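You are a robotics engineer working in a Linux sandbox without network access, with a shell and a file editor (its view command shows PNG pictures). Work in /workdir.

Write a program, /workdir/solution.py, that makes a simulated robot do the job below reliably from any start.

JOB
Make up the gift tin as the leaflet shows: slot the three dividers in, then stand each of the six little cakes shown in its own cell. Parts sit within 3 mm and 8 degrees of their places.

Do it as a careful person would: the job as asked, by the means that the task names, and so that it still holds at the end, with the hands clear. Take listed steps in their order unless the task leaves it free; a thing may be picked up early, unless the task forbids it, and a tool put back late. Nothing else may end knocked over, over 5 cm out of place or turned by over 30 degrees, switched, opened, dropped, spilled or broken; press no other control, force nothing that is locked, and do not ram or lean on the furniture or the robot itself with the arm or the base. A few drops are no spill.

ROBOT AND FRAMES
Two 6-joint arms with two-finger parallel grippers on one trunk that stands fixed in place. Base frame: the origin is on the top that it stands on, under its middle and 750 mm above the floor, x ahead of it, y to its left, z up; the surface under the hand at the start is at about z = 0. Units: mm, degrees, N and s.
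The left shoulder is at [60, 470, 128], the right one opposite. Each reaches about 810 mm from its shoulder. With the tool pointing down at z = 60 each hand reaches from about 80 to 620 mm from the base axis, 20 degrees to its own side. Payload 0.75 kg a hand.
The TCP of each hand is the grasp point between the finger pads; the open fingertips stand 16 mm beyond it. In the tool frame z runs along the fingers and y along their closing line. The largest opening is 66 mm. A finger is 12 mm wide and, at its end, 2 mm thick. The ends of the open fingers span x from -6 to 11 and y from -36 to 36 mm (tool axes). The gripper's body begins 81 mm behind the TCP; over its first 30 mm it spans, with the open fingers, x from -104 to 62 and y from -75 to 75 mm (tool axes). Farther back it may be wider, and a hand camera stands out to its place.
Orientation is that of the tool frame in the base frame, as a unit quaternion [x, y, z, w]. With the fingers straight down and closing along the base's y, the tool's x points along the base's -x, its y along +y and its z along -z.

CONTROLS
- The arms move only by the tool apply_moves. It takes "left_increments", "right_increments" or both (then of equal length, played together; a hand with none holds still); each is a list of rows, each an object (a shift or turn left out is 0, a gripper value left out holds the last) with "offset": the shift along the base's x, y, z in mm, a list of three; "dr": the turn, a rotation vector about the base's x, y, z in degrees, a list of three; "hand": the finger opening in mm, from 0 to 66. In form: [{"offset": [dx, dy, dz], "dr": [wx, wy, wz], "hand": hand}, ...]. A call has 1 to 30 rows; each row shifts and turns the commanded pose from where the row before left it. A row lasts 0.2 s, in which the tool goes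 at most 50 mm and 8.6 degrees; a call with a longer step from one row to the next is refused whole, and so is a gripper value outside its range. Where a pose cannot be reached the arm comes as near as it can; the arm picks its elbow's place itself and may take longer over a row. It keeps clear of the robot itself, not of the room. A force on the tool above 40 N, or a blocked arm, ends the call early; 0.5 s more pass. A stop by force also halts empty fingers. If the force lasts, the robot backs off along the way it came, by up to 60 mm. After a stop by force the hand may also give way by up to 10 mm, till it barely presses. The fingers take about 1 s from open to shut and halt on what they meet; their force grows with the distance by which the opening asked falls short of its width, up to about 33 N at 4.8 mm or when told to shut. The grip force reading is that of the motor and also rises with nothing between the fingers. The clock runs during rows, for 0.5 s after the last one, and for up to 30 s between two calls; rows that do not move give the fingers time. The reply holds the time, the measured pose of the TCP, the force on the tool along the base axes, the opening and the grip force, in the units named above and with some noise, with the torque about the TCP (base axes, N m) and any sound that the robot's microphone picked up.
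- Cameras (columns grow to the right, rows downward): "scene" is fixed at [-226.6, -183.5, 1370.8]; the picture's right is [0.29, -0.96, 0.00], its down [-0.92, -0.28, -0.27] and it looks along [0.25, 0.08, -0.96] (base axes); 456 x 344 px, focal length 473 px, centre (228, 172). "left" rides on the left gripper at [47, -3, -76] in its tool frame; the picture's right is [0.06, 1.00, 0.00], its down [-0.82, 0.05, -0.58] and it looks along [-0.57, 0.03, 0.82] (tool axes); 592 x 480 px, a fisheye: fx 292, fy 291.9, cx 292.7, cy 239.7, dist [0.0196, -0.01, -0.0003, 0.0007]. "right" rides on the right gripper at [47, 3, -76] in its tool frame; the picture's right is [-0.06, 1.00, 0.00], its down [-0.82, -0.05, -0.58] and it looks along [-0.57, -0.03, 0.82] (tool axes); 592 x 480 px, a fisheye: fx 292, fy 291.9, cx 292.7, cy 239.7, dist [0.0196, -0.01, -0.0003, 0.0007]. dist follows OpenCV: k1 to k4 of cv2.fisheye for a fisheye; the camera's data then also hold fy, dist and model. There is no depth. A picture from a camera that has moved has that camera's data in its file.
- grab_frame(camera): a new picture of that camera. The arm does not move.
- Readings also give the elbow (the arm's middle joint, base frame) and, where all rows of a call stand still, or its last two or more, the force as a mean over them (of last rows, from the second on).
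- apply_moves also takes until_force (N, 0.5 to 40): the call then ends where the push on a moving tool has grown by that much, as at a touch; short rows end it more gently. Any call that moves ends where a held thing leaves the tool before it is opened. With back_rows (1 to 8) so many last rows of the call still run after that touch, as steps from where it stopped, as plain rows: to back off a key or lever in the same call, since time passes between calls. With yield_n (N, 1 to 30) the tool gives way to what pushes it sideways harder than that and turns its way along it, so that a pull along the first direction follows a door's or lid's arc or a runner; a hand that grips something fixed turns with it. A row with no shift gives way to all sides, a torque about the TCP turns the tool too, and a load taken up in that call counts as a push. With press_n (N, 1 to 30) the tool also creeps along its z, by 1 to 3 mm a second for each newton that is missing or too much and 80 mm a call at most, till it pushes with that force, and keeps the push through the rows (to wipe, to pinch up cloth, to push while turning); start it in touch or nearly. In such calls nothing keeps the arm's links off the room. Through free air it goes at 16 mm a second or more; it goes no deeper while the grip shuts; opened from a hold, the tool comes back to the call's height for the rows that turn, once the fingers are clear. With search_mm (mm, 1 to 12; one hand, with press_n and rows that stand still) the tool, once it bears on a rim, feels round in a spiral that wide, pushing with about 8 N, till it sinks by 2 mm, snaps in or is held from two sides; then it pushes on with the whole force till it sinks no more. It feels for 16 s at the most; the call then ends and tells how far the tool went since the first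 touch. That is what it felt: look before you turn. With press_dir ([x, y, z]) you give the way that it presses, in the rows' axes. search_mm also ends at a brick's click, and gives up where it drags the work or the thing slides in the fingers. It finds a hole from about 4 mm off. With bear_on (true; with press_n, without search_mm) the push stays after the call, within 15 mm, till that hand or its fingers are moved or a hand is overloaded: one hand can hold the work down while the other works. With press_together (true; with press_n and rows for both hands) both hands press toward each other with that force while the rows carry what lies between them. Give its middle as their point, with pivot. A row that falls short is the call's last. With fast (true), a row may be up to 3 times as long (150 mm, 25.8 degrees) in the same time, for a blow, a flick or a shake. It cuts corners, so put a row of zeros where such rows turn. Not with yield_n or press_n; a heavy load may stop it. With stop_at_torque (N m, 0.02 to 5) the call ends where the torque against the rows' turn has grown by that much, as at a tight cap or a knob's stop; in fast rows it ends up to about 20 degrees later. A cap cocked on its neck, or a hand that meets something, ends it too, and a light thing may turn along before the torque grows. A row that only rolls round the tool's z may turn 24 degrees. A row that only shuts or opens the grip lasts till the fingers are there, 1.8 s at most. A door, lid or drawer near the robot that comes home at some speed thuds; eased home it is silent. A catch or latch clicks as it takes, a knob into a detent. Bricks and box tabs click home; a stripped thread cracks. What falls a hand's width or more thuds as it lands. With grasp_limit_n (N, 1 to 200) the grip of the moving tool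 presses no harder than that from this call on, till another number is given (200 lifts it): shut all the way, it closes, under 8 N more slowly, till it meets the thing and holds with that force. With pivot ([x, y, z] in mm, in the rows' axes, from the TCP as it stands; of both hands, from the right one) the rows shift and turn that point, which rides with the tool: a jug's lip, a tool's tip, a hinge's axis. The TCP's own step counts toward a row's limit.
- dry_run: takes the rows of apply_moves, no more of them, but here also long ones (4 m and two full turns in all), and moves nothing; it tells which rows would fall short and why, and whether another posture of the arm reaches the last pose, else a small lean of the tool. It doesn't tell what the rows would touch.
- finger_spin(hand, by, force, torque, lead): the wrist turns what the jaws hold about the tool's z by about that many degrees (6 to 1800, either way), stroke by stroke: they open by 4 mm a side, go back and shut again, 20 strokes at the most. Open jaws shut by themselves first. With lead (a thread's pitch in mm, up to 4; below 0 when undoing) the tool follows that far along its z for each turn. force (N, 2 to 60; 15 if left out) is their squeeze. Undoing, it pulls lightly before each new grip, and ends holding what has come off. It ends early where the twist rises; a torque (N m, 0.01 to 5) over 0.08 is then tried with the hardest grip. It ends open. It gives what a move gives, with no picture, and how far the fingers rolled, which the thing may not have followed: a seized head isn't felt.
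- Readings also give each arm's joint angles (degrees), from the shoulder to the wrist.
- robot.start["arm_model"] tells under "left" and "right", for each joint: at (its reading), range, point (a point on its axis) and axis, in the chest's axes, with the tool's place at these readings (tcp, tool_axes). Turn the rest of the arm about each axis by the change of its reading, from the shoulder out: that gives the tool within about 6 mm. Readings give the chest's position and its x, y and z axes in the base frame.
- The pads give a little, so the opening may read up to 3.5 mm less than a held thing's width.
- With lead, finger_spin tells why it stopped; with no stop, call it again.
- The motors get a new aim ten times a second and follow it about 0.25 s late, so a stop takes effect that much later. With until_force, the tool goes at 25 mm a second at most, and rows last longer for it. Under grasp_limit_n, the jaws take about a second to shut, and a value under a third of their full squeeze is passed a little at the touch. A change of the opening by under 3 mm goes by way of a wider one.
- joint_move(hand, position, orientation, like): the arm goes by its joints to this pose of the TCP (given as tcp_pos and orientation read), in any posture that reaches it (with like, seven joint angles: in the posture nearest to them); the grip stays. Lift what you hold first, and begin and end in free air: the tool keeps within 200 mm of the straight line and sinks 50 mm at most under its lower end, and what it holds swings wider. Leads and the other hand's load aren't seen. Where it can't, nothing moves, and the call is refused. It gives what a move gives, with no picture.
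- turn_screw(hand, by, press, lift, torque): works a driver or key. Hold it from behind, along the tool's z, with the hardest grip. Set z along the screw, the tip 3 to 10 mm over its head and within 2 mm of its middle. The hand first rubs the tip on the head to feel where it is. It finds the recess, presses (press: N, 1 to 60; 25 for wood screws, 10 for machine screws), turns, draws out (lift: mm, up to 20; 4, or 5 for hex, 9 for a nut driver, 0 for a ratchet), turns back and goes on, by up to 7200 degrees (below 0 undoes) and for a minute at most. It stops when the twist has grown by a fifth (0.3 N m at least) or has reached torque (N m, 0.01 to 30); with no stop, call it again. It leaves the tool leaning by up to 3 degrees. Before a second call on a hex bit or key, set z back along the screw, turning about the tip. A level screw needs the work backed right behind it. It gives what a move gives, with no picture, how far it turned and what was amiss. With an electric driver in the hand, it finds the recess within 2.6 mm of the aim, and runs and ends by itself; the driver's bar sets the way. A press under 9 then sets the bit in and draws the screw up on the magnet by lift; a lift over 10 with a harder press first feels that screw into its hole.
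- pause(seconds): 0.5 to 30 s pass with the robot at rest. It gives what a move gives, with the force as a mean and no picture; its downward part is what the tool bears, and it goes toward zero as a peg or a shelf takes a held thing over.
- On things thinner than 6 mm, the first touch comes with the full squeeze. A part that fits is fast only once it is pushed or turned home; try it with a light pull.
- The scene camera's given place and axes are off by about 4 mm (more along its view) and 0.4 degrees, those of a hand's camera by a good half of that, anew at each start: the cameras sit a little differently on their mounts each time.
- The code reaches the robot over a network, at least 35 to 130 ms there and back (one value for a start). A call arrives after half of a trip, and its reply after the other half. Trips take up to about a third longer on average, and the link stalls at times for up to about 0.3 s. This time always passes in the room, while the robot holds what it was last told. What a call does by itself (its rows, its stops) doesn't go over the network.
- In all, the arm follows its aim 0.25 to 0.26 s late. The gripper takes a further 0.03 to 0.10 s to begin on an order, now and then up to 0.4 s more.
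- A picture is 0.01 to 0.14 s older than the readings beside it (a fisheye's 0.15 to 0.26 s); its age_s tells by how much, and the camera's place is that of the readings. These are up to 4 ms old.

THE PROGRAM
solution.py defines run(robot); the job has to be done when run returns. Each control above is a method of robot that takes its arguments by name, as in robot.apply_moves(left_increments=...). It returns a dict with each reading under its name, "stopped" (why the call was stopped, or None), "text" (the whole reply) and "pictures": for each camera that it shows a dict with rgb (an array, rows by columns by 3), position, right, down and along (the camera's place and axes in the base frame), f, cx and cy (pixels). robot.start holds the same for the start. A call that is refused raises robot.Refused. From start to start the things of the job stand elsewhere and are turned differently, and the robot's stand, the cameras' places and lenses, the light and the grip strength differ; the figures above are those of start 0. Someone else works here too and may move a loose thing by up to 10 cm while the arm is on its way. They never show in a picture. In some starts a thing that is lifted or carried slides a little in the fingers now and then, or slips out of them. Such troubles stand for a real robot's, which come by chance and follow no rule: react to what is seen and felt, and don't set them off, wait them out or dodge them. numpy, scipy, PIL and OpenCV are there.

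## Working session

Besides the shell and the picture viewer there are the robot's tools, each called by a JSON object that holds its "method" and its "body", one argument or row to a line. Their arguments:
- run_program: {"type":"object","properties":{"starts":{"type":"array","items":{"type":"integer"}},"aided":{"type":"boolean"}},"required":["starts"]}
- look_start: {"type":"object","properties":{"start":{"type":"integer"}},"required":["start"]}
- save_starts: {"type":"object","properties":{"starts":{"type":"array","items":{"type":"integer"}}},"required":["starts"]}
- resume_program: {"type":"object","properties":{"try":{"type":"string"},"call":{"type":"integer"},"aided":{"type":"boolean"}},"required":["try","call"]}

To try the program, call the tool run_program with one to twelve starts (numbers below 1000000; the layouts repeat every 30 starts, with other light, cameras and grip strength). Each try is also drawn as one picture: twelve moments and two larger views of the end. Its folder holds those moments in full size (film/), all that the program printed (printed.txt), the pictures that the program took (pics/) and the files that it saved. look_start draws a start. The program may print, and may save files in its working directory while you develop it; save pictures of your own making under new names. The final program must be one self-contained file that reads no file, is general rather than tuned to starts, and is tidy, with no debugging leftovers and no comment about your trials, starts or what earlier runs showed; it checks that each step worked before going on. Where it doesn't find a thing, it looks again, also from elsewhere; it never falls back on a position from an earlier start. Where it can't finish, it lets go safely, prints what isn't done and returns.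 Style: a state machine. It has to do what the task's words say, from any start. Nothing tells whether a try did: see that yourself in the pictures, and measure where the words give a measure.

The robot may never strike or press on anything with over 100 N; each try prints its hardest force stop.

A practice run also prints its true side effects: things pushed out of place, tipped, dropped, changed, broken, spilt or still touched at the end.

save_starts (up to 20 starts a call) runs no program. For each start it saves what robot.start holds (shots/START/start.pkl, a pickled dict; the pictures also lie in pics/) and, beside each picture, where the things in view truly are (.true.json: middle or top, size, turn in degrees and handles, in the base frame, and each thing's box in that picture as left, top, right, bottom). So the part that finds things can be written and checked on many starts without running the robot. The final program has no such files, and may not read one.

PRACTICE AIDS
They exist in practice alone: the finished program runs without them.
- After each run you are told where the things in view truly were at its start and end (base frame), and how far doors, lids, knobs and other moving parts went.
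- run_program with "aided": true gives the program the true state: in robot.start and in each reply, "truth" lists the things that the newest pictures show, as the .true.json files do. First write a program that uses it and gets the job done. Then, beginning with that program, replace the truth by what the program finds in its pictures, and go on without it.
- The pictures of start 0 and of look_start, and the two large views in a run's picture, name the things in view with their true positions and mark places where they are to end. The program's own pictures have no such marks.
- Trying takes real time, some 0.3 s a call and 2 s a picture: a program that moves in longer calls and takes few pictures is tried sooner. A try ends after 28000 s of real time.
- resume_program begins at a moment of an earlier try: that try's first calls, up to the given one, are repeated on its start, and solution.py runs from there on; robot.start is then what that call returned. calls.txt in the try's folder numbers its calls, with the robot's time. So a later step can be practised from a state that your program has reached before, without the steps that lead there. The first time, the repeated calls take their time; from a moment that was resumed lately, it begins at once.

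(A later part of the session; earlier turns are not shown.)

```bash
cd /workdir && cat src/45_parts.py
```

```text
# ---------------------------------------------------------------- the parts

# The fingers come with one of the gapes beyond the part's width, shut with a force in N, and let go by a gape again.
# They are sure to have the part if they stay farther apart than felt. A part is set anew unless its misfit is
# under good_fit, or in the final check under fair_fit.
Handling = namedtuple("Handling", "gapes force felt release good_fit fair_fit")


class Part:
    """A loose thing with its pose, None while unknown, and its place in the tin, None if it stays out.

    The methods that seek it in pictures return a quality and a pose; the pose counts if the quality is over 1.
    """

    def __init__(self, name, body, points, width):
        self.name, self.body, self.points, self.width = name, body, points, width
        self.pose = self.place = None
        self.placed = self.handled = False
        self.spins = (0, 180)  # turns about its z after which it looks the same
        self.landmarks = points  # a picture shows the part if it shows most of these

    @property
    def solid(self):
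        return self.body.carried_by(self.pose)


class Divider(Part):
    """Its x runs along it and its z up."""

    handling = Handling(gapes=(26, 14), force=200, felt=0.5, release=12, good_fit=2.6, fair_fit=5)

    def __init__(self, name, length, place):
        body = Solid(Pose(), np.array([length / 2, 1.1, 13]))
        super().__init__(name, body, body.skin(14), 2)
        self.length, self.place = length, place
        self.landmarks = np.linspace((6 - length / 2, 0, 13), (length / 2 - 6, 0, 13), 12)

    def outline(self, eye):
        edges = []
        for one, two in itertools.combinations([X, Y, Z, -X, -Y, -Z], 2):
            middle, along = (one + two) * self.body.half, np.cross(one, two) * (self.body.half - 0.8)
            if one @ two == 0 and ((eye - middle) @ one) * ((eye - middle) @ two) < 0:
                line = middle - along, middle + along, one + two
                edges.append(straight_edges([line], gold_edge, 3 if along[0] else 1.2, gap=2))
        return edges

    def guesses(self, view):
        gold = cv2.morphologyEx((is_card(view.smooth) * view.usable > 0.5).astype(np.uint8), cv2.MORPH_CLOSE, disc(5))
        for contour in cv2.findContours(gold, cv2.RETR_EXTERNAL, cv2.CHAIN_APPROX_NONE)[0]:
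            flat = view.at_height(contour[:, 0], 27)[:, :2].astype(np.float32)
            middle, sides, yaw = cv2.minAreaRect(flat)
            whole = view.shows(contour + ring(3, 0, 8)[:, :2]).all()
            if whole and abs(max(sides) - self.length) < 22 and min(sides) < 40:
                yield Pose((*middle, BOARD_TOP + 13), turn(Z * (yaw + 90 * (sides[0] < sides[1]))))

    def fit(self, views, start, screens, prior, reaches):
        match = match_edges([view.sighting(self.outline, start.moved, screens) for view in views], prior, reaches)
        trace('  divider', match.x, match.found, match.sought)
        return match.share / 0.45, start.moved(match.x)

    def find(self, views, start, screens, supports):
        quality, pose = self.fit(views, start, screens, spread(6, 6, 1.5, 1, 1, 4), (16, 10, 6, 4, 3))
        return quality * (not any(self.goes_on(views, pose.spun(spin), screens) for spin in self.spins)), pose

    def goes_on(self, views, pose, screens):
        """Whether there is more card past its front end, so that this is a piece of a longer divider."""
        past, card = pose.to_world(np.linspace((8, 0, 11), (26, 0, 11), 10) + X * self.length / 2), []
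        for view in views:
            clear = view.sees(2 * past - view.camera.p, screens)
            card += list(is_card(view.sample(view.project(past), view.smooth))[clear])
        return sum(card) > 0.4 * len(card) + 2

    def track(self, views, start, screens, supports):
        return self.fit(views, start, screens, spread(2, 3, 0.4, 0.3, 0.3, 1.5), (14, 8, 4, 3))

    def track_held(self, views, start, screens, rise):
        return self.fit(views, start, screens, spread(3, 0.4, 2.5 * rise, 0.5, 3, 0.6), (14, 8, 4, 3))

    def misfit(self, goal):
        """The farthest that an end is from its place."""
        ends = goal.to_local(self.pose.to_world(np.outer((-0.5, 0.5), X * self.length)))
        return np.linalg.norm((np.abs(ends) - X * self.length / 2) * (1, 1, 0.75), axis=1).max()

    def grips(self):
        """Tool poses in the divider's frame, each with its awkwardness."""
        return [(abs(along) / 40 + abs(lean) / 15, pointing_down((along, 0, 3), yaw, lean) @ Pose(-TIP))
                for along in (0, -22, 22, -32, 32, -55, 55) for yaw in (0, 180) for lean in (0, -10, 10, -20, 20)
                if abs(along) < self.length / 3]


def lathe(profile):
    """Points all round a cake, from the (radius, height) pairs of its side."""
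    return np.vstack([ring(radius, height - CAKE_MIDDLE) for radius, height in profile])


def cap(radius, centre, lowest):
    """The side of a sphere, from the lowest latitude up."""
    latitudes = np.radians(range(lowest, 91, 13))
    return list(zip(radius * np.cos(latitudes), centre + radius * np.sin(latitudes)))


def zigzag():
    """The piping on a fondant, in pixels of half a millimetre."""
    along = np.linspace(-10.3, 10.3, 300)
    curve = np.c_[-8.5 * np.sin(along * np.pi / 4.55), along]
    spots = lattice(np.arange(-9, 9.1, 0.5), np.arange(-10.5, 10.6, 0.5))
    return np.exp(-np.square(spots[:, :, None] - curve).sum(-1).min(-1) / 1.5).astype(np.float32)


CAKE_MIDDLE = 16.0  # a cake's origin, over its bottom
CAKE_BODY = Solid(Pose(), (17, 17, CAKE_MIDDLE), True)
CUP = lathe([(13.5, 0), (17, 11.5)])
BALL = lathe(cap(16, 19.2, -27))
DOME = lathe([(15.7, 11.5)] + cap(15.75, 16.3, -1))
MACARON = lathe([(16.3, 11.5), (16.3, 27), (14.5, 30), (11, 31.5)])
FONDANT = np.vstack([lathe([(8, 11.5), (8, 28.5), (6, 30.7)])[::2] + (x, y, 0) for x in (-6, 6) for y in (-6, 6)])
ZIGZAG = zigzag()
GLARE = np.float32([38, 43, 44])

# Colours are (log red/green, log blue/green): as printed on the leaflet, and as iced, with its leeway.
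Flavour = namedtuple("Flavour", "shape printed colour leeway brightness")
FLAVOURS = {
    "pink fondant": Flavour(FONDANT, (0.26, 0.1), (0.29, 0.12), (0.2, 0.16), (55, 400)),
    "lemon fondant": Flavour(FONDANT, (0.05, -0.69), (0.07, -1.15), (0.2, 0.52), (45, 400)),
    "chocolate truffle": Flavour(BALL, (0.21, -0.1), (0.36, -0.22), (0.125, 0.16), (20, 125)),
    "coconut ball": Flavour(BALL, (-0.06, -0.08), (-0.07, -0.03), (0.08, 0.06), (80, 400)),
    "green macaron": Flavour(MACARON, (-0.32, -0.66), (-0.32, -0.62), (0.17, 0.3), (45, 400)),
    "purple macaron": Flavour(MACARON, (0.2, 0.45), (0.23, 0.56), (0.2, 0.26), (45, 400)),
    "raspberry dome": Flavour(DOME, (0.86, 0.07), (1.15, 0.05), (0.62, 0.55), (35, 400)),
    "apricot dome": Flavour(DOME, (0.42, -0.7), (0.46, -0.9), (0.24, 0.46), (45, 400)),
}


class Crop:
    """The part of a view around a place, resampled in mm on a plane that faces the camera."""

    GRID = lattice(*2 * [np.linspace(-30, 30, 51)], [0])[:, :, 0]
    DIRECTIONS = ring(1, 0)[:, :2]
    REACHES = (DIRECTIONS @ GRID[..., :2].reshape(-1, 2).T).astype(np.float32)

    def __init__(self, view, place, screens):
        self.frame = facing(place, view.camera.p - place)
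        self.distance = math.dist(view.camera.p, place)
        grid = self.frame.to_world(self.GRID)
        self.rgb = cv2.GaussianBlur(view.sample(view.project(grid)), (0, 0), 0.6)
        self.burnt = cv2.dilate(view.sample(view.project(grid), view.burnt), disc(3))
        self.open = view.sees(grid, screens)
        beyond = 2 * grid - view.camera.p
        self.cluttered = hidden(screens, view.camera.p, beyond)
        self.before_cakes = hidden([solid for solid in screens if solid.half is CAKE_BODY.half], view.camera.p, beyond)

    def silhouette(self, points, softness):
        """How much of each spot the convex hull of the points covers."""
        local = self.frame.to_local(points)
        flat = local[:, :2] / (1 - local[:, 2:] / self.distance)
        beyond = (self.REACHES - (flat @ self.DIRECTIONS.T).max(0)[:, None].astype(np.float32)).max(0)
        return ramp(beyond, softness, -softness).reshape(self.open.shape)


class Cake(Part):
    """Its z runs from the paper cup to the top; a fondant's piped strokes run along its x."""

    handling = Handling(gapes=(18, 10, 5), force=4, felt=18, release=5, good_fit=1.8, fair_fit=2.1)
    LEANS = (0, -15, 15, -30, 25, 35, -45, -55)
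    HELD_AT = TIP - Z * 4.5

    def __init__(self, name):
        self.flavour = FLAVOURS[name]
        shape = self.flavour.shape
        self.square = shape is FONDANT
        self.glossy = self.square or shape is DOME
        self.pale = math.hypot(*self.flavour.colour) < 0.1  # in the shade it looks like the tin's lining
        super().__init__(name, CAKE_BODY, np.vstack([CUP, shape]), 30 if self.square else 34)
        if not self.square:
            self.spins = range(0, 360, 15)

    def coloured(self, rgb):
        r, b, v = chroma(rgb)
        (red, blue), (red_leeway, blue_leeway), (dimmest, brightest) = self.flavour[2:]
        off = np.hypot((r - red) / red_leeway, (b - blue) / blue_leeway)
        return ramp(off, 1.25, 0.85) * ramp(v, 0.8 * dimmest, dimmest) * ramp(v, 1.15 * brightest, brightest)

    def guesses(self, view):
        """A cake that has been handled may have fallen on its head and show only its cup, or perch on the dividers."""
        icing = self.coloured(view.smooth)
        lit = icing * (view.smooth.max(-1) > 145 * self.pale)
        searches = [(icing, 25), (np.maximum(lit, is_brown(view.smooth)), 25), (lit, 54)]
        for likely, height in searches if self.handled else searches[:1]:
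            blobs = cv2.morphologyEx((likely * view.usable > 0.5).astype(np.uint8), cv2.MORPH_OPEN, disc(3))
            _, _, stats, centres = cv2.connectedComponentsWithStats(cv2.morphologyEx(blobs, cv2.MORPH_CLOSE, disc(7)))
            for pixels, place in zip(stats[1:, cv2.CC_STAT_AREA], view.at_height(centres[1:], height)):
                if 100 < pixels * (math.dist(place, view.camera.p) / view.focal[0]) ** 2 < 1400:
                    yield Pose(place)

    def evidence(self, crop):
        """Where the crop shows this cake's icing and where icing or a paper cup, and how much that counts."""
        icing = self.coloured(crop.rgb)
        icing = np.maximum(icing, crop.burnt * enclosed(icing) * self.glossy)
        if self.flavour.shape is MACARON:  # with the filling between its shells
            icing = cv2.morphologyEx(icing, cv2.MORPH_CLOSE, disc(9))
        brightness = crop.rgb.max(-1)
        shaded = crop.cluttered * self.pale * ramp(brightness / (icing * brightness + 1).max(), 0.7, 0.6)
        icing = ndimage.grey_opening(icing * (1 - shaded), 3)
        cup = np.where(crop.cluttered, is_brown(crop.rgb), is_cup(crop.rgb))
        whole = ndimage.grey_opening(np.maximum(icing, cup), 2)
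        decoration = disc(3 if self.flavour.shape is BALL else 7)
        icing, whole = (cv2.morphologyEx(layer, cv2.MORPH_CLOSE, decoration) for layer in (icing, whole))
        murky = np.maximum(crop.cluttered * ramp(brightness, 45, 25), 0.55 * shaded * is_lining(crop.rgb))
        if self.square:  # its flat top may mirror the lamp
            murky = np.maximum(murky, self.coloured(np.maximum(crop.rgb - GLARE, 0)) * ramp(brightness, 100, 120))
        plain = np.clip(whole + is_board(crop.rgb) + is_wood(crop.rgb) + crop.cluttered, 0.3, 1)
        weight = crop.open * plain * (1 - murky * (1 - whole))
        foreign = crop.before_cakes * np.maximum(whole - icing, 0)  # other cakes are brown too, and other things dark
        return (icing, whole - foreign), (weight, weight * (1 - foreign) * (1.2 - 0.4 * whole * ~crop.cluttered))

    def draw(self, crop, pose, softness):
        """The evidence that the cake would give in this pose."""
        icing, cup = (crop.silhouette(pose.to_world(points), softness) for points in (self.flavour.shape, CUP))
        from_above = crop.frame.R[:, 2] @ pose.R[:, 2] > 0
        return np.array([icing if from_above else icing * (1 - cup), np.minimum(icing + cup, 1)])

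    def fit(self, crops, start, supports, free=False):
        """Shift a pose, and if free also turn it, till the cake looks as the crops show it and rests on something."""
        seen, weights = np.swapaxes([self.evidence(crop) for crop in crops], 0, 1)
        steps = np.eye(6)[[True, True, True, free, free, self.square]]
        feet = self.points if free or start.tilt > 1 else -CAKE_MIDDLE * Z[None]

        def misses(x, softness):
            pose = start.moved(x @ steps)
            miss = (np.array([self.draw(crop, pose, softness) for crop in crops]) - seen) * weights
            return np.r_[miss.ravel(), x / 12, 5 * clearance(supports, pose.to_world(feet)) if supports else x / 2]

        x = np.zeros(len(steps))
        for softness in (5, 4, 4, 3, 3, 2, 2, 1.5, 1.5):
            miss = misses(x, softness)
            slopes = np.array([misses(x + step, softness) - miss for step in np.eye(len(x)) / 10]) * 10
            x -= np.linalg.solve(slopes @ slopes.T, slopes @ miss)
        pose = start.moved(x @ steps)
        drawn = np.array([self.draw(crop, pose, 1.5) * crop.open for crop in crops])
        iced, whole = (drawn * seen).sum((0, 2, 3)) / (drawn.sum((0, 2, 3)) + 10)
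        agreement = 1 - np.square(misses(x, 1.5)).sum() / (drawn.sum() + 1)
        return agreement * min(max(2 * iced, 3 * whole * self.handled), 1) / 0.7, pose

    def icing_edge(self, inside, outside):
        """Glossy icing loses its colour at the rim, but still stands out against the cup."""
        darker = brighter(outside, inside)
        return np.maximum(self.coloured(inside) * np.maximum(1 - self.coloured(outside), darker),
                          darker * is_cup(outside) * self.glossy)

    def outline(self, eye):
        points = self.flavour.shape
        local = facing(eye, -eye).to_local(points)
        hull = points[cv2.convexHull(np.float32(local[:, :2] / local[:, 2:]), returnPoints=False)[:, 0]]
        return [straight_edges(zip(hull, np.roll(hull, 1, 0), hull), self.icing_edge, 1)]

    def fit_outline(self, views, start, screens, rise, reaches):
        """Fit the rim of the icing. The cake may be off in height by about rise, and squeezed out of shape."""
        def place(x):
            return start.shifted(x[:3]).spun(x[3])

        def squeezed(x):
            return place(x) @ Pose(R=np.diag(1 + np.r_[x[4:], 0] / 100))

        prior = spread(2, 2, rise, 3, 5, 5) if self.square else spread(2, 2, rise, 0.01, 3, 3)
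        match = match_edges([view.sighting(self.outline, squeezed, screens) for view in views], prior, reaches)
        trace('  outline', match.x, match.found, match.sought)
        return match.share / 0.3, place(match.x)

    def sharpened(self, views, pose, expected, screens):
        """Improve an upright pose by the rim of the icing, which is also sought where the cake was expected."""
        if pose.tilt > 1:
            return pose
        pose = self.turned_to_piping(views, pose) if self.square else pose
        starts = pose, Pose((*expected.p[:2], pose.p[2]), pose.R)
        fits = [self.fit_outline(views, start, screens, 0.2, (7, 4, 3)) for start in starts]
        return max((1.4, pose), *fits, key=first)[1]

    def find(self, views, start, screens, supports):
        crops = [Crop(view, start.p, screens) for view in views]
        upright = [Pose(start.p).spun(yaw) for yaw in ((0, 45) if self.square else (0,))]
        quality, pose = max((self.fit(crops, guess, supports) for guess in upright), key=first)
        quality += 0.08 if self.placed else 0.043  # in doubt it stands upright
        fits = [(quality, self.sharpened(views, pose, start, screens))]
        if quality < 1.4:
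            tipped = [turn(Z * yaw) @ turn(Y * 95) for yaw in range(0, 360, 60)]
            tipped += [start.R] * int(start.tilt > 5) + [turn(Y * 180)] * self.handled
            guesses = [pose] + [Pose(start.p, axes) for axes in tipped]
            fits += [self.fit(crops, guess, supports, free=True) for guess in guesses]
        trace('  cake', self.name, len(views), *(f'{0.7 * q:.3f}/{p.tilt:.0f}' for q, p in fits))
        quality, pose = max(fits, key=first)
        if self.pale and pose.tilt < 130:  # other pale patches have no round rim
            quality = min(quality, self.fit_outline(views, pose, screens, 1, (7, 4, 3))[0] / (1.8 - pose.tilt / 110))
        return quality, facing(pose.p, pose.R[:, 2]) if pose.tilt > 60 else pose

    def track(self, views, start, screens, supports):
        quality, pose = self.fit([Crop(view, start.p, screens) for view in views], start, supports)
        sight = start.p - views[0].camera.p
        if angle_between(sight, -Z) > 56:  # a low view tells little of the distance
            across = unit(np.cross(sight, Z))
            return quality / 0.8, start.shifted(across * (across @ (pose.p - start.p)))
        pose = self.sharpened(views, Pose(pose.p, start.R), start, screens)
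        return quality / (0.8 if start.tilt > 5 else 1), pose

    def track_held(self, views, start, screens, rise):
        return self.fit_outline(views, start, screens, rise, (16, 8, 4, 3))

    def turned_to_piping(self, views, pose):
        """Turn a fondant's pose to match its piping, which the fingers may have squeezed."""
        top = lattice(*2 * [np.arange(-15, 15.1, 0.5)], [14.5])[:, :, 0]

        def likeness(option):
            yaw, width = option
            faces = (view.sample(view.project(pose.spun(yaw).to_world(top * (1, width, 1))))[..., 1] for view in views)
            return sum(np.abs(cv2.matchTemplate(face, ZIGZAG, cv2.TM_CCOEFF_NORMED)).max() ** 2 for face in faces)

        widths = (0.82, 0.88, 0.94, 1, 1.06) if self.handled else (1,)
        rough, _ = max(itertools.product(range(-90, 90, 6), widths), key=likeness)
        return pose.spun(max(itertools.product(range(rough - 4, rough + 5), widths), key=likeness)[0])

    def misfit(self, goal):
        """The distance from its place, or the like for a turn: 8 degrees count as 3 mm."""
        off = goal.inverse() @ self.pose
        twist = wrap(heading(off.R[:, 0]), 180) * self.square
        return max(np.linalg.norm(off.p), math.hypot(twist, off.tilt) * 3 / 8)

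    def approaches(self, leans):
        """Tool poses in the cake's frame, and by what angle they miss closing on its sides or on top and bottom."""
        ahead = heading(self.pose.R[:, 2 if self.pose.tilt > 5 else 0])
        for yaw, lean in itertools.product(range(0, 360, 15), leans):
            grip = self.pose.inverse() @ pointing_down(self.pose.p, ahead + yaw, lean) @ Pose(-self.HELD_AT)
            x, y, z = np.abs(grip.R[:, 1])
            yield grip, np.degrees(np.arccos(min(max(z, max(x, y) if self.square else math.hypot(x, y)), 1)))

    def grips(self):
        """Tool poses in the cake's frame, each with its awkwardness. A soft fondant is best held by its paper cup."""
        for grip, skew in self.approaches(self.LEANS):
            endwise = abs(grip.R[2, 1])
            heights = ((0, -3.5), (20, 2)) if self.square and endwise < 0.5 else ((0, 0),)
            if skew < (20 if self.square else 35):
                for cost, height in heights:
                    yield cost + (180 - (self.pose @ grip).tilt) / 25 + skew / 5 + endwise, grip.shifted(Z * height)

    def pinches(self):
        """Grips above or beside the middle. They need less room, and are good enough to drag the cake."""
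        for (grip, skew), aside, rise in itertools.product(self.approaches([0]), (0, -5, 5, -9, 9), range(0, 20, 2)):
            yield 2.5 * rise + abs(aside) / 3 + skew / 12, grip @ Pose((aside, 0, -rise))
```

```bash
cd /workdir && cat src/50_scene.py src/60_moves.py
```

```text
# ---------------------------------------------------------------- the scene

class Scene:
    """What is known of where things are. The board, as first seen, fixes the frame."""

    def __init__(self, robot):
        readings = dict(robot.start)
        self.robot = robot
        self.arms = [Arm(robot, side, readings) for side in ("left", "right")]
        self.board = self.tin = self.leaflet = None
        self.tin_doubt = spread(4, 4, 3)
        self.stand = Pose()
        self.dividers = [Divider("long divider", 176, LONG_SLOT),
                         *(Divider("short divider", 117, slot) for slot in SHORT_SLOTS)]
        self.cakes = [Cake(name) for name in FLAVOURS]
        self.clips = {}

    def other(self, arm):
        return self.arms[arm is self.arms[0]]

    def onlookers(self, place):
        """Both arms, the nearer one first unless its camera is dazzled."""
        return sorted(self.arms, key=lambda arm: math.dist(arm.home.p, place) + 5000 * arm.last_view.burnt.mean())

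    def furniture(self):
        """The stand, the arms' bases, and the leaflet or, till it is found, all the room that it may take."""
        behind_board = [self.board @ Pose((BOARD_HALF[0], y, 0)) for y in (-400, 0, 400)]
        leaflets = [self.leaflet] if self.leaflet else behind_board
        groups = [(STAND, self.stand)] + [(LEAFLET, pose) for pose in leaflets]
        groups += [(ARM_BASE, Pose(arm.linkage.shoulder * (1, 1, 0))) for arm in self.arms]
        return [solid.carried_by(pose) for solids, pose in groups for solid in solids]

    def parts(self, but=None):
        return [part for part in self.dividers + self.cakes if part.pose and part is not but]

    def screens(self, but=None):
        """All that stands on the table or the board."""
        tin = [solid.carried_by(self.tin) for solid in [TIN_BASE] + TIN_WALLS]
        return self.furniture() + tin + [part.solid for part in self.parts(but)]

    def solids(self, but=None):
        return [*ROOM, BOARD.carried_by(self.board), *self.clips.values()] + self.screens(but)

    def supports(self, part, pose):
        """What a part in about this pose may rest on."""
        return self.solids(part) + [PERCH.carried_by(self.tin)] * int(pose.p[2] > 49)

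    @staticmethod
    def board_in(view, askew, reaches):
        """The board's pose by a view whose camera may be askew by about so many degrees, or None."""
        patch = is_board(view.smooth) - is_wood(view.smooth), (0, 0), BOARD_HALF
        _, board = view.find_pattern([patch], (270, 0, BOARD_TOP), 300, range(-45, 46, 3), 8)
        prior = spread(15, 15, 4 * askew, askew, askew, 3)
        match = match_edges([view.sighting(board_outline, board.nudged)], prior, reaches)
        return board.nudged(match.x) if match.share > 0.3 else None

    def overviews(self):
        """Views of the board, for as long as more are wanted: by the fixed camera, then by each hand.

        If it is the hands that find the board, only their cameras' places are trusted, not their axes.
        """
        view = View(self.robot.grab_frame(camera="scene")["pictures"]["scene"])
        self.board = self.board or self.board_in(view, 0.001, (12, 6, 3))
        if self.board:
            yield view
        views = [arm.overlook() for arm in self.arms]
        boards = [self.board_in(view, 4, (45, 25, 12, 6, 3)) for view in views]
        if all(boards):
            eyes = [board.inverse() @ view.camera for board, view in zip(boards, views)]
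            self.board = self.board or between(*(view.camera for view in views)) @ between(*eyes).inverse()
            for view, eye in zip(views, eyes):
                view.camera = self.board @ eye
                yield view

    def find_tin(self):
        """Empty or filled, the tin is a gap in the blue of the board with a green rim."""
        for view in self.overviews():
            blue, green = is_board(view.smooth), is_tin(view.smooth) * ramp(chroma(view.smooth)[0], -0.12, -0.2)
            patches = [(evidence, (0, 0), np.add(TIN_RIM_HALF, wider))
                       for evidence, wider in ((-2.5 * green, -10), (3 * green - blue, 2), (blue, 16))]
            score, tin = view.find_pattern(patches, self.board.p + Z * 22, 130, range(-90, 90, 3), 3)
            trace('TIN', float(score), tin)
            if score > 0.4:
                self.move_tin(tin)
                self.tin_doubt = spread(4, 4, 3)
                return True
        return False

    def find_stand(self, views):
        sightings = [view.sighting(stand_outline, lambda x: Pose((*x, 0))) for view in views]
        match = match_edges(sightings, spread(8, 8), (20, 10, 5, 3))
        self.stand = Pose((*match.x, 0))
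        trace('stand', match.x, match.found, match.sought)

    def find_leaflet(self, views):
        paper = is_paper(views[-1].smooth) - is_wood(views[-1].smooth) - is_board(views[-1].smooth)
        score, foot = views[-1].find_pattern([(paper, (12, 0), (8, SHEET_HALF)), (-paper, (-8, 0), (8, SHEET_HALF))],
                                             self.board.to_world(X * 170), 220, range(-20, 21, 2))
        sightings = [view.sighting(lambda eye: [SHEET_EDGES], lambda x: foot.slid(x) @ SHEET) for view in views]
        match = match_edges(sightings, spread(10, 20, 3), (30, 20, 10, 5, 3))
        trace('leaflet', score, foot, match.x, match.found, match.sought)
        if score > 1.2 and match.found[-1] > 0.6 * match.sought[-1]:
            self.leaflet = foot.slid(match.x)

    def read_panel(self, view):
        """The cakes that the leaflet shows in the six cells, or None if they can't be told."""
        shown = []
        for cell in CELLS:
            spots = (np.vstack([ring(radius, 0) for radius in (5, 8, 11)]) + cell.p * (1, 1, 0)) * PANEL_SCALE
            pixels = view.project((self.leaflet @ PANEL).to_world(spots))
            colours = view.sample(pixels)
            colour = chroma(np.median(colours[colours.sum(1) >= np.median(colours.sum(1))], 0))[:2]
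            off, cake = min(((math.dist(colour, cake.flavour.printed), cake) for cake in self.cakes), key=first)
            trace('  panel', cake.name, off)
            if off > 0.22 or cake in shown or not view.shows(pixels).all():
                return None
            shown.append(cake)
        return shown

    def look(self, *arms):
        """Take a picture with each hand, and learn from them where the hands and the tin truly are."""
        views = [arm.photograph() for arm in arms]
        tools = [arm.pose for arm in arms]
        blocks = [np.arange(6) + 3 + 6 * k for k in range(len(arms))]
        for arm in self.arms:
            if arm.held:
                arm.held.pose = arm.load
        screens = self.furniture() + [part.solid for part in self.parts()]

        def sightings(arm, view, tool, block):
            def seen(x):
                return (tool.nudged(x[block]) @ arm.mount).inverse()

            arm.mask_gripper(view)
            view.screens = self.other(arm).solids()
            return [Sighting(view, board_outline, lambda x: seen(x) @ self.board, screens),
                    Sighting(view, tin_outline, lambda x: seen(x) @ self.tin.slid(x), screens)]

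        prior = linalg.block_diag(self.tin_doubt, *(arm.calibration.doubt(arm.joints) for arm in arms))
        unsure = np.sqrt(np.diag(prior).max())
        match = match_edges(sum(map(sightings, arms, views, tools, blocks), []), prior,
                            (45, 30, 15, 6, 3) if unsure > 3.5 else (16, 8, 4, 3))
        trace('look', ''.join(a.side[0] for a in arms), match.x, match.found, match.sought)
        if match.found[1::2].sum() < 0.2 * match.sought[1::2].sum() - math.dist(views[0].camera.p, self.tin.p) / 15:
            raise TinMoved("the tin is not where it was")
        self.move_tin(self.tin.slid(match.x))
        self.tin_doubt = np.linalg.inv(match.information + match.stiffness)[:3, :3] + spread(0.2, 0.2, 0.08)
        for arm, view, tool, block in zip(arms, views, tools, blocks):
            information, pull = match.about(block)
            true = tool.nudged(match.x[block])
            expected_error = true.step_from(arm.reading) - match.x[block]
            arm.calibration.learn(arm.joints, information, pull + information @ expected_error)
            view.camera = true @ arm.mount
        return views

    def move_tin(self, pose):
        for part in self.parts():
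            if part.placed:
                part.pose = pose @ self.tin.inverse() @ part.pose
        self.tin = pose

    def locate(self, part, views):
        """Tells whether the views show a part, where it was or elsewhere. It is lost if they should and don't."""
        screens = self.screens(part)

        def showing(pose):
            return [view for view in views if math.dist(view.camera.p, pose.p) < 420
                    and view.sees(pose.to_world(part.landmarks), screens).mean() > 0.6]

        def fitted(pose):
            quality, pose = part.find(showing(pose), pose, screens, self.supports(part, pose))
            apart = all(np.median(other.solid.distance(pose.to_world(part.points))) > 3 for other in self.parts(part))
            return quality * apart, pose

        if part.pose and not showing(part.pose):
            return False
        fits = [fitted(part.pose) if part.pose else (0, None)]
        taken = [other.pose for other in self.parts(part)]
        guesses = itertools.chain(*map(part.guesses, views), [self.tin @ part.place] if part.handled else [])
        for guess in guesses if fits[0][0] < 1.15 else []:
            on_table = guess.p[2] < 30 and math.dist(guess.p, self.board.p) < 500
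            resting = on_table or PERCH.distance(self.tin.to_local(guess.p)) < 22
            if resting and all(math.dist(guess.p, pose.p) > 15 for pose in taken) and showing(guess):
                fits.append(fitted(guess))
                taken.append(guess)
        quality, pose = max(fits, key=lambda fit: fit[0] + (fit[0] > 1 and len(showing(fit[1]))))
        if part.pose or pose: trace(' locate', part.name, part.pose, '->', pose, float(quality))
        part.pose = pose if quality > 1 else None
        return quality > 1

    def locate_loose(self, views, but=None):
        for part in self.dividers + self.cakes:
            if not part.placed and part is not but:
                self.locate(part, views)

    def misfit(self, part):
        return part.misfit(self.tin @ part.place)

    def track(self, part, views):
        """Follow a part through a small move; tells whether it was found."""
        quality, pose = part.track(views, part.pose, self.screens(part), self.supports(part, part.pose))
        trace(' track', part.name, pose, pose.step_from(part.pose), quality)
        if quality > 1:
            part.pose = pose
        return quality > 1

    def measure_hold(self, arm, *watchers, standing_at=None):
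        """See how the held part sits in the fingers now; tells whether it was seen there."""
        part, views = arm.held, self.look(arm, *watchers)
        start = Pose((*arm.load.p[:2], standing_at or arm.load.p[2]), arm.load.R)
        trace('STANDS' if standing_at else 'HELD', part.name, arm.opening)
        quality, pose = part.track_held(views, start, self.screens(part), 0.3 if standing_at else 1.2)
        trace(' track', part.name, pose, pose.step_from(arm.load), quality)
        if quality > 1:
            arm.grip = pose.inverse() @ arm.pose
        part.pose = arm.load
        return quality > 1


# ---------------------------------------------------------------- planning moves

# grip is the tool's pose in the part's frame. The part is carried or dragged from source to goal, the best of
# the (cost, pose) pairs in goals. These are in the tin's frame if in_tin.
Plan = namedtuple("Plan", "arm grip opening source goal goals in_tin dragged")

HOVER = 32.0  # how far back along the fingers the hand stops before and after a grip


def hovering(tool, distance=HOVER):
    return tool @ Pose(-Z * distance)


def shortest_way(costs):
    """The legs from stop 0 to stop 1; a leg that costs nothing is closed."""
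    before = dijkstra(costs, indices=0, return_predecessors=True)[1]
    way = [1]
    while before[way[0]] >= 0:
        way.insert(0, before[way[0]])
    return list(zip(way, way[1:]))


class Planner:
    """Chooses routes, viewpoints and grips that keep the arms clear of the scene."""

    def __init__(self, scene):
        self.scene = scene
        self.failed_grips = []  # tool poses

    @staticmethod
    def room(arm, q, opening, solids):
        """The least gap around the hand, less an allowance for its less well known parts.

        The robot itself also keeps the hand off the stand and the arm's base, going by its readings.
        """
        tool, tips = arm.pose_at(q), finger_skin(opening)
        fingers, hand = map(arm.linkage.tool(q).to_world, (tips, HAND_SKIN))
        if arm.held:
            tips = np.vstack([tips, arm.grip.to_local(arm.held.points)])
        return min(clearance(solids, tool.to_world(tips)), clearance(solids, tool.to_world(HAND_SKIN)) - 4,
                   clearance(solids, arm.forearm(q).to_world(FOREARM_SKIN)) - 15, clearance(STAND, fingers) - 10,
                   clearance(KEEP_OUT, np.vstack([fingers, hand]) - arm.linkage.shoulder * (1, 1, 0)))

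    def obstacles(self, arm):
        return self.scene.solids(arm.held) + self.scene.other(arm).solids()

    def route(self, arm, goal):
        """Postures that lead to a tool pose, with more room the farther they are from the way's ends; or None."""
        solids, here = self.obstacles(arm), arm.pose
        start, end = arm.joints, arm.solve(goal)
        ends = [(pose.p, self.room(arm, q, arm.opening, solids)) for pose, q in ((here, start), (goal, end))]

        def raised(pose, height, inward):
            shift = Z * max(height - pose.p[2], 0) + unit(arm.linkage.shoulder - pose.p) * (inward, inward, 0)
            return np.clip(arm.solve(pose.shifted(shift)), *arm.linkage.limits.T)

        def free(q, wanted):
            needed = min(wanted, *(room + 0.2 * math.dist(place, arm.pose_at(q).p) for place, room in ends))
            return self.room(arm, q, arm.opening, solids) > needed - 2

        @functools.cache
        def leg(a, b, wanted):
            path = list(np.linspace(stops[a], stops[b], int(rows[a, b]) + 2)[1:])
            return path if all(free(q, wanted) for q in path) else None

        halfway = here.nudged(goal.step_from(here) / 2)
        stops = [start, end, arm.solve(arm.home)] + [np.r_[q[0], -6, 95, 0, 80, q[5]] for q in (start, end)]
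        stops += itertools.starmap(raised, itertools.product((here, halfway, goal), (0, 90, 170), (0, 70, 140, -70)))
        places = [arm.linkage.tool(q).p for q in stops]
        rows = np.maximum(cdist(places, places) / 28, cdist(stops, stops, "chebyshev") / 7)
        for wanted in (20, 10):
            usable = [free(q, wanted) for q in stops]
            costs = (rows + 2) * np.outer(usable, usable)
            while legs := shortest_way(costs):
                blocked = next((pair for pair in legs if not leg(*pair, wanted)), None)
                if not blocked:
                    return sum((leg(*pair, wanted) for pair in legs), [])
                costs[blocked] = 0
        return None

    def travel(self, arm, goal):
        path = self.route(arm, goal)
        if path is None:
            raise Trouble(f"no free way for the {arm.side} arm")
        arm.follow(path)

    def park(self, arm):
        if np.linalg.norm(arm.home.step_from(arm.pose)) > 30:
            self.travel(arm, arm.home)

    def aim(self, arm, points, distance, dislike, but=None):
        """Bring a hand's camera to where it sees the points; dislike rates the direction from them to it."""
        middle = points.mean(0)
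        solids = self.obstacles(arm)
        screens = self.scene.screens(but) + self.scene.other(arm).solids()
        here, options = arm.joints, []
        yaws, leans = range(0, 360, 15), range(25, -51, -15)
        for yaw, lean, off_axis, farther in itertools.product(yaws, leans, (8, 22), (1, 1.3)):
            axes = pointing_down(middle, yaw, lean).R
            back = -axes @ turn(Y * -off_axis)[:, 2]
            tool = Pose(middle + back * distance * farther - axes @ arm.mount.p, axes)
            q = arm.linkage.joints(tool)
            if arm.linkage.margin(q) > 4:
                framed = arm.last_view.shows(arm.last_view.pixels((tool @ arm.mount).to_local(points)))
                way = np.abs(q - here).max()
                options.append((dislike(back) + 10 * (1 - framed.mean()) + 2 * farther + way / 200, tool))

        @functools.cache
        def hindrance(tool):
            if self.room(arm, arm.solve(tool), arm.opening, solids) < 25:
                return math.inf
            return 10 * hidden(screens, (tool @ arm.mount).p, points).mean()

        for _ in range(6):
            _, tool = cheapest(options, hindrance)
            path = tool and self.route(arm, tool)
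            trace(' aim', arm.side, middle, tool, bool(path))
            if path:
                arm.follow(path)
                return True
            options = [option for option in options if tool and math.dist(option[1].p, tool.p) > 50]
        return False

    def strain(self, arm, tool, opening, solids):
        """How cramped a hand is when it takes or leaves a part in this tool pose."""
        between_tips = TIP + np.linspace(-Y, Y, 25) * opening / 2
        room = clearance(solids, tool.to_world(np.vstack([between_tips, finger_skin(opening)])))
        if room < 0.5:
            return math.inf
        postures = [arm.solve(pose) for pose in (tool, hovering(tool), tool.shifted(Z * 40))]
        margin = min(map(arm.linkage.margin, postures))
        room = min(room, *(self.room(arm, q, opening, solids) for q in postures)) if margin > 0 else 0
        roll = np.abs(postures[0][[3, 5]]).sum()
        posture = 2 * ramp(margin, 15, 0) + 4 * max(map(arm.linkage.stretch, postures)) + roll / 200
        failures = sum(np.linalg.norm(tool.step_from(failed)) < 18 for failed in self.failed_grips)
        return 8 / room + posture + 3 * failures if room > 0.5 else math.inf

    def strains(self, part):
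        """The same for one part in the present scene, as a function that remembers its answers."""
        solids, known = self.scene.solids(part), {}

        def strain(arm, tool, gape):
            key = arm.side, gape, *np.round(tool.p / 2), *np.round(30 * tool.R.ravel())
            if key not in known:
                known[key] = self.strain(arm, tool, part.width + gape, solids)
            return known[key]

        return strain

    def choose(self, part, goals, in_tin, dragged=False):
        """The easiest Plan that takes the part to one of goals(grip), which are (cost, pose) pairs."""
        strain = self.strains(part)
        gapes = [(0.7 * k, gape) for k, gape in enumerate(part.handling.gapes)]
        least, best = math.inf, None
        grips = part.pinches() if dragged else part.grips()
        for (cost, grip), arm in itertools.product(sorted(grips, key=first), self.scene.arms):
            taking, gape = cheapest(gapes, lambda gape: strain(arm, part.pose @ grip, gape), least - cost)
            cost += taking
            if cost < least:
                plan = Plan(arm, grip, part.width + gape, part.pose, None, goals(grip), in_tin, dragged)
                putting, plan = self.choose_goal(part, plan, strain, least - cost)
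                if cost + putting < least:
                    least, best = cost + putting, plan
        trace(' choose', part.name, float(least))
        return best

    def choose_goal(self, part, plan, strain, limit=math.inf):
        """The cost of the easiest of a plan's goals, and the plan with that goal."""
        frame, gape = self.scene.tin if plan.in_tin else Pose(), part.handling.release
        cost, goal = cheapest(plan.goals, lambda goal: strain(plan.arm, frame @ goal @ plan.grip, gape), limit)
        return cost, plan._replace(goal=goal or plan.goal)

    def into(self, part, *places):
        """A plan for the first of these places in the tin, unless a later one is much easier."""
        goals = [(3.5 * k, place.spun(angle)) for k, place in enumerate(places) for angle in part.spins]
        return self.choose(part, lambda grip: goals, in_tin=True)

    def off_the_walls(self, cake):
        """A plan that drags a cake to the middle of the cell that it has fallen into."""
        here = self.scene.tin.inverse() @ cake.pose
        way = min(((cell.p - here.p) * (1, 1, 0) for cell in CELLS), key=np.linalg.norm)
        if np.abs(way).max() > CELL / 2:
            return None
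        return self.choose(cake, lambda grip: [(0, here.shifted(way))], in_tin=True, dragged=True)

    def free_spots(self, cake):
        """A few roomy spots on the board or the table, well off the board's edge, each with its cost."""
        scene, spots = self.scene, []
        things = scene.screens(cake) + list(scene.clips.values())
        for x, y in itertools.product(range(-260, 101, 20), range(-300, 301, 20)):
            inside = min(BOARD_HALF[0] - abs(x), BOARD_HALF[1] - abs(y))
            spot = scene.board.to_world((x, y, BOARD_TOP * (inside > 0)))
            room = clearance(things, spot[None] + Z * CAKE_MIDDLE, 80)
            way, onward = math.dist(spot, cake.pose.p), math.dist(spot, scene.tin.p)
            beside_tin = TIN_BASE.carried_by(scene.tin).distance(spot) > 0
            if abs(inside) >= 30 and room > 38 and beside_tin and spot[0] > 30 and (way > 60 or cake.pose.tilt > 5):
                spots.append((100 / room + 0.5 * (inside < 0) + (way + 2 * onward) / 500, spot))
        chosen = []
        for cost, spot in sorted(spots, key=first):
            if all(math.dist(spot, other) > 70 for _, other in chosen):
                chosen.append((cost, spot))
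        return chosen[:5]

    def aside(self, cake):
        """A plan that stands a cake on a free spot, or else lays it where a hand can come at it from its top."""
        strain = self.strains(cake)

        def righting(spot, yaw):
            tools = [pointing_down(spot + Z * CAKE_MIDDLE, yaw + about, lean) for about, lean in ((180, -55), (0, 35))]
            return min(strain(arm, tool @ Pose(-cake.HELD_AT), 18) for arm in self.scene.arms for tool in tools)

        def held_level(grip):
            for lean in cake.LEANS:
                pose = Pose(R=pointing_down((0, 0, 0), 0, lean).R @ grip.R.T)
                yield pose.shifted(-Z * pose.to_world(cake.points)[:, 2].min())

        def standing(grip):
            return [(cost + pose.tilt / 6, place @ pose)
                    for pose in held_level(grip) if pose.tilt < 28 for cost, place in places]

        def lying(grip):
            return [(cost + 20 * (pose.tilt > 125), place.spun(-heading(pose.R[:, 2])) @ pose)
                    for pose in held_level(grip) if abs(pose.tilt - cake.pose.tilt) < 8 or abs(pose.tilt - 100) < 12
                    for cost, place in beds]

        places = [(cost, Pose(spot).spun(yaw)) for cost, spot in self.free_spots(cake) for yaw in range(0, 360, 30)]
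        beds = [(cost + 2 * righting(place.p, heading(place.R[:, 0])), place) for cost, place in places]
        return self.choose(cake, standing, in_tin=False) or self.choose(cake, lying, in_tin=False)
```

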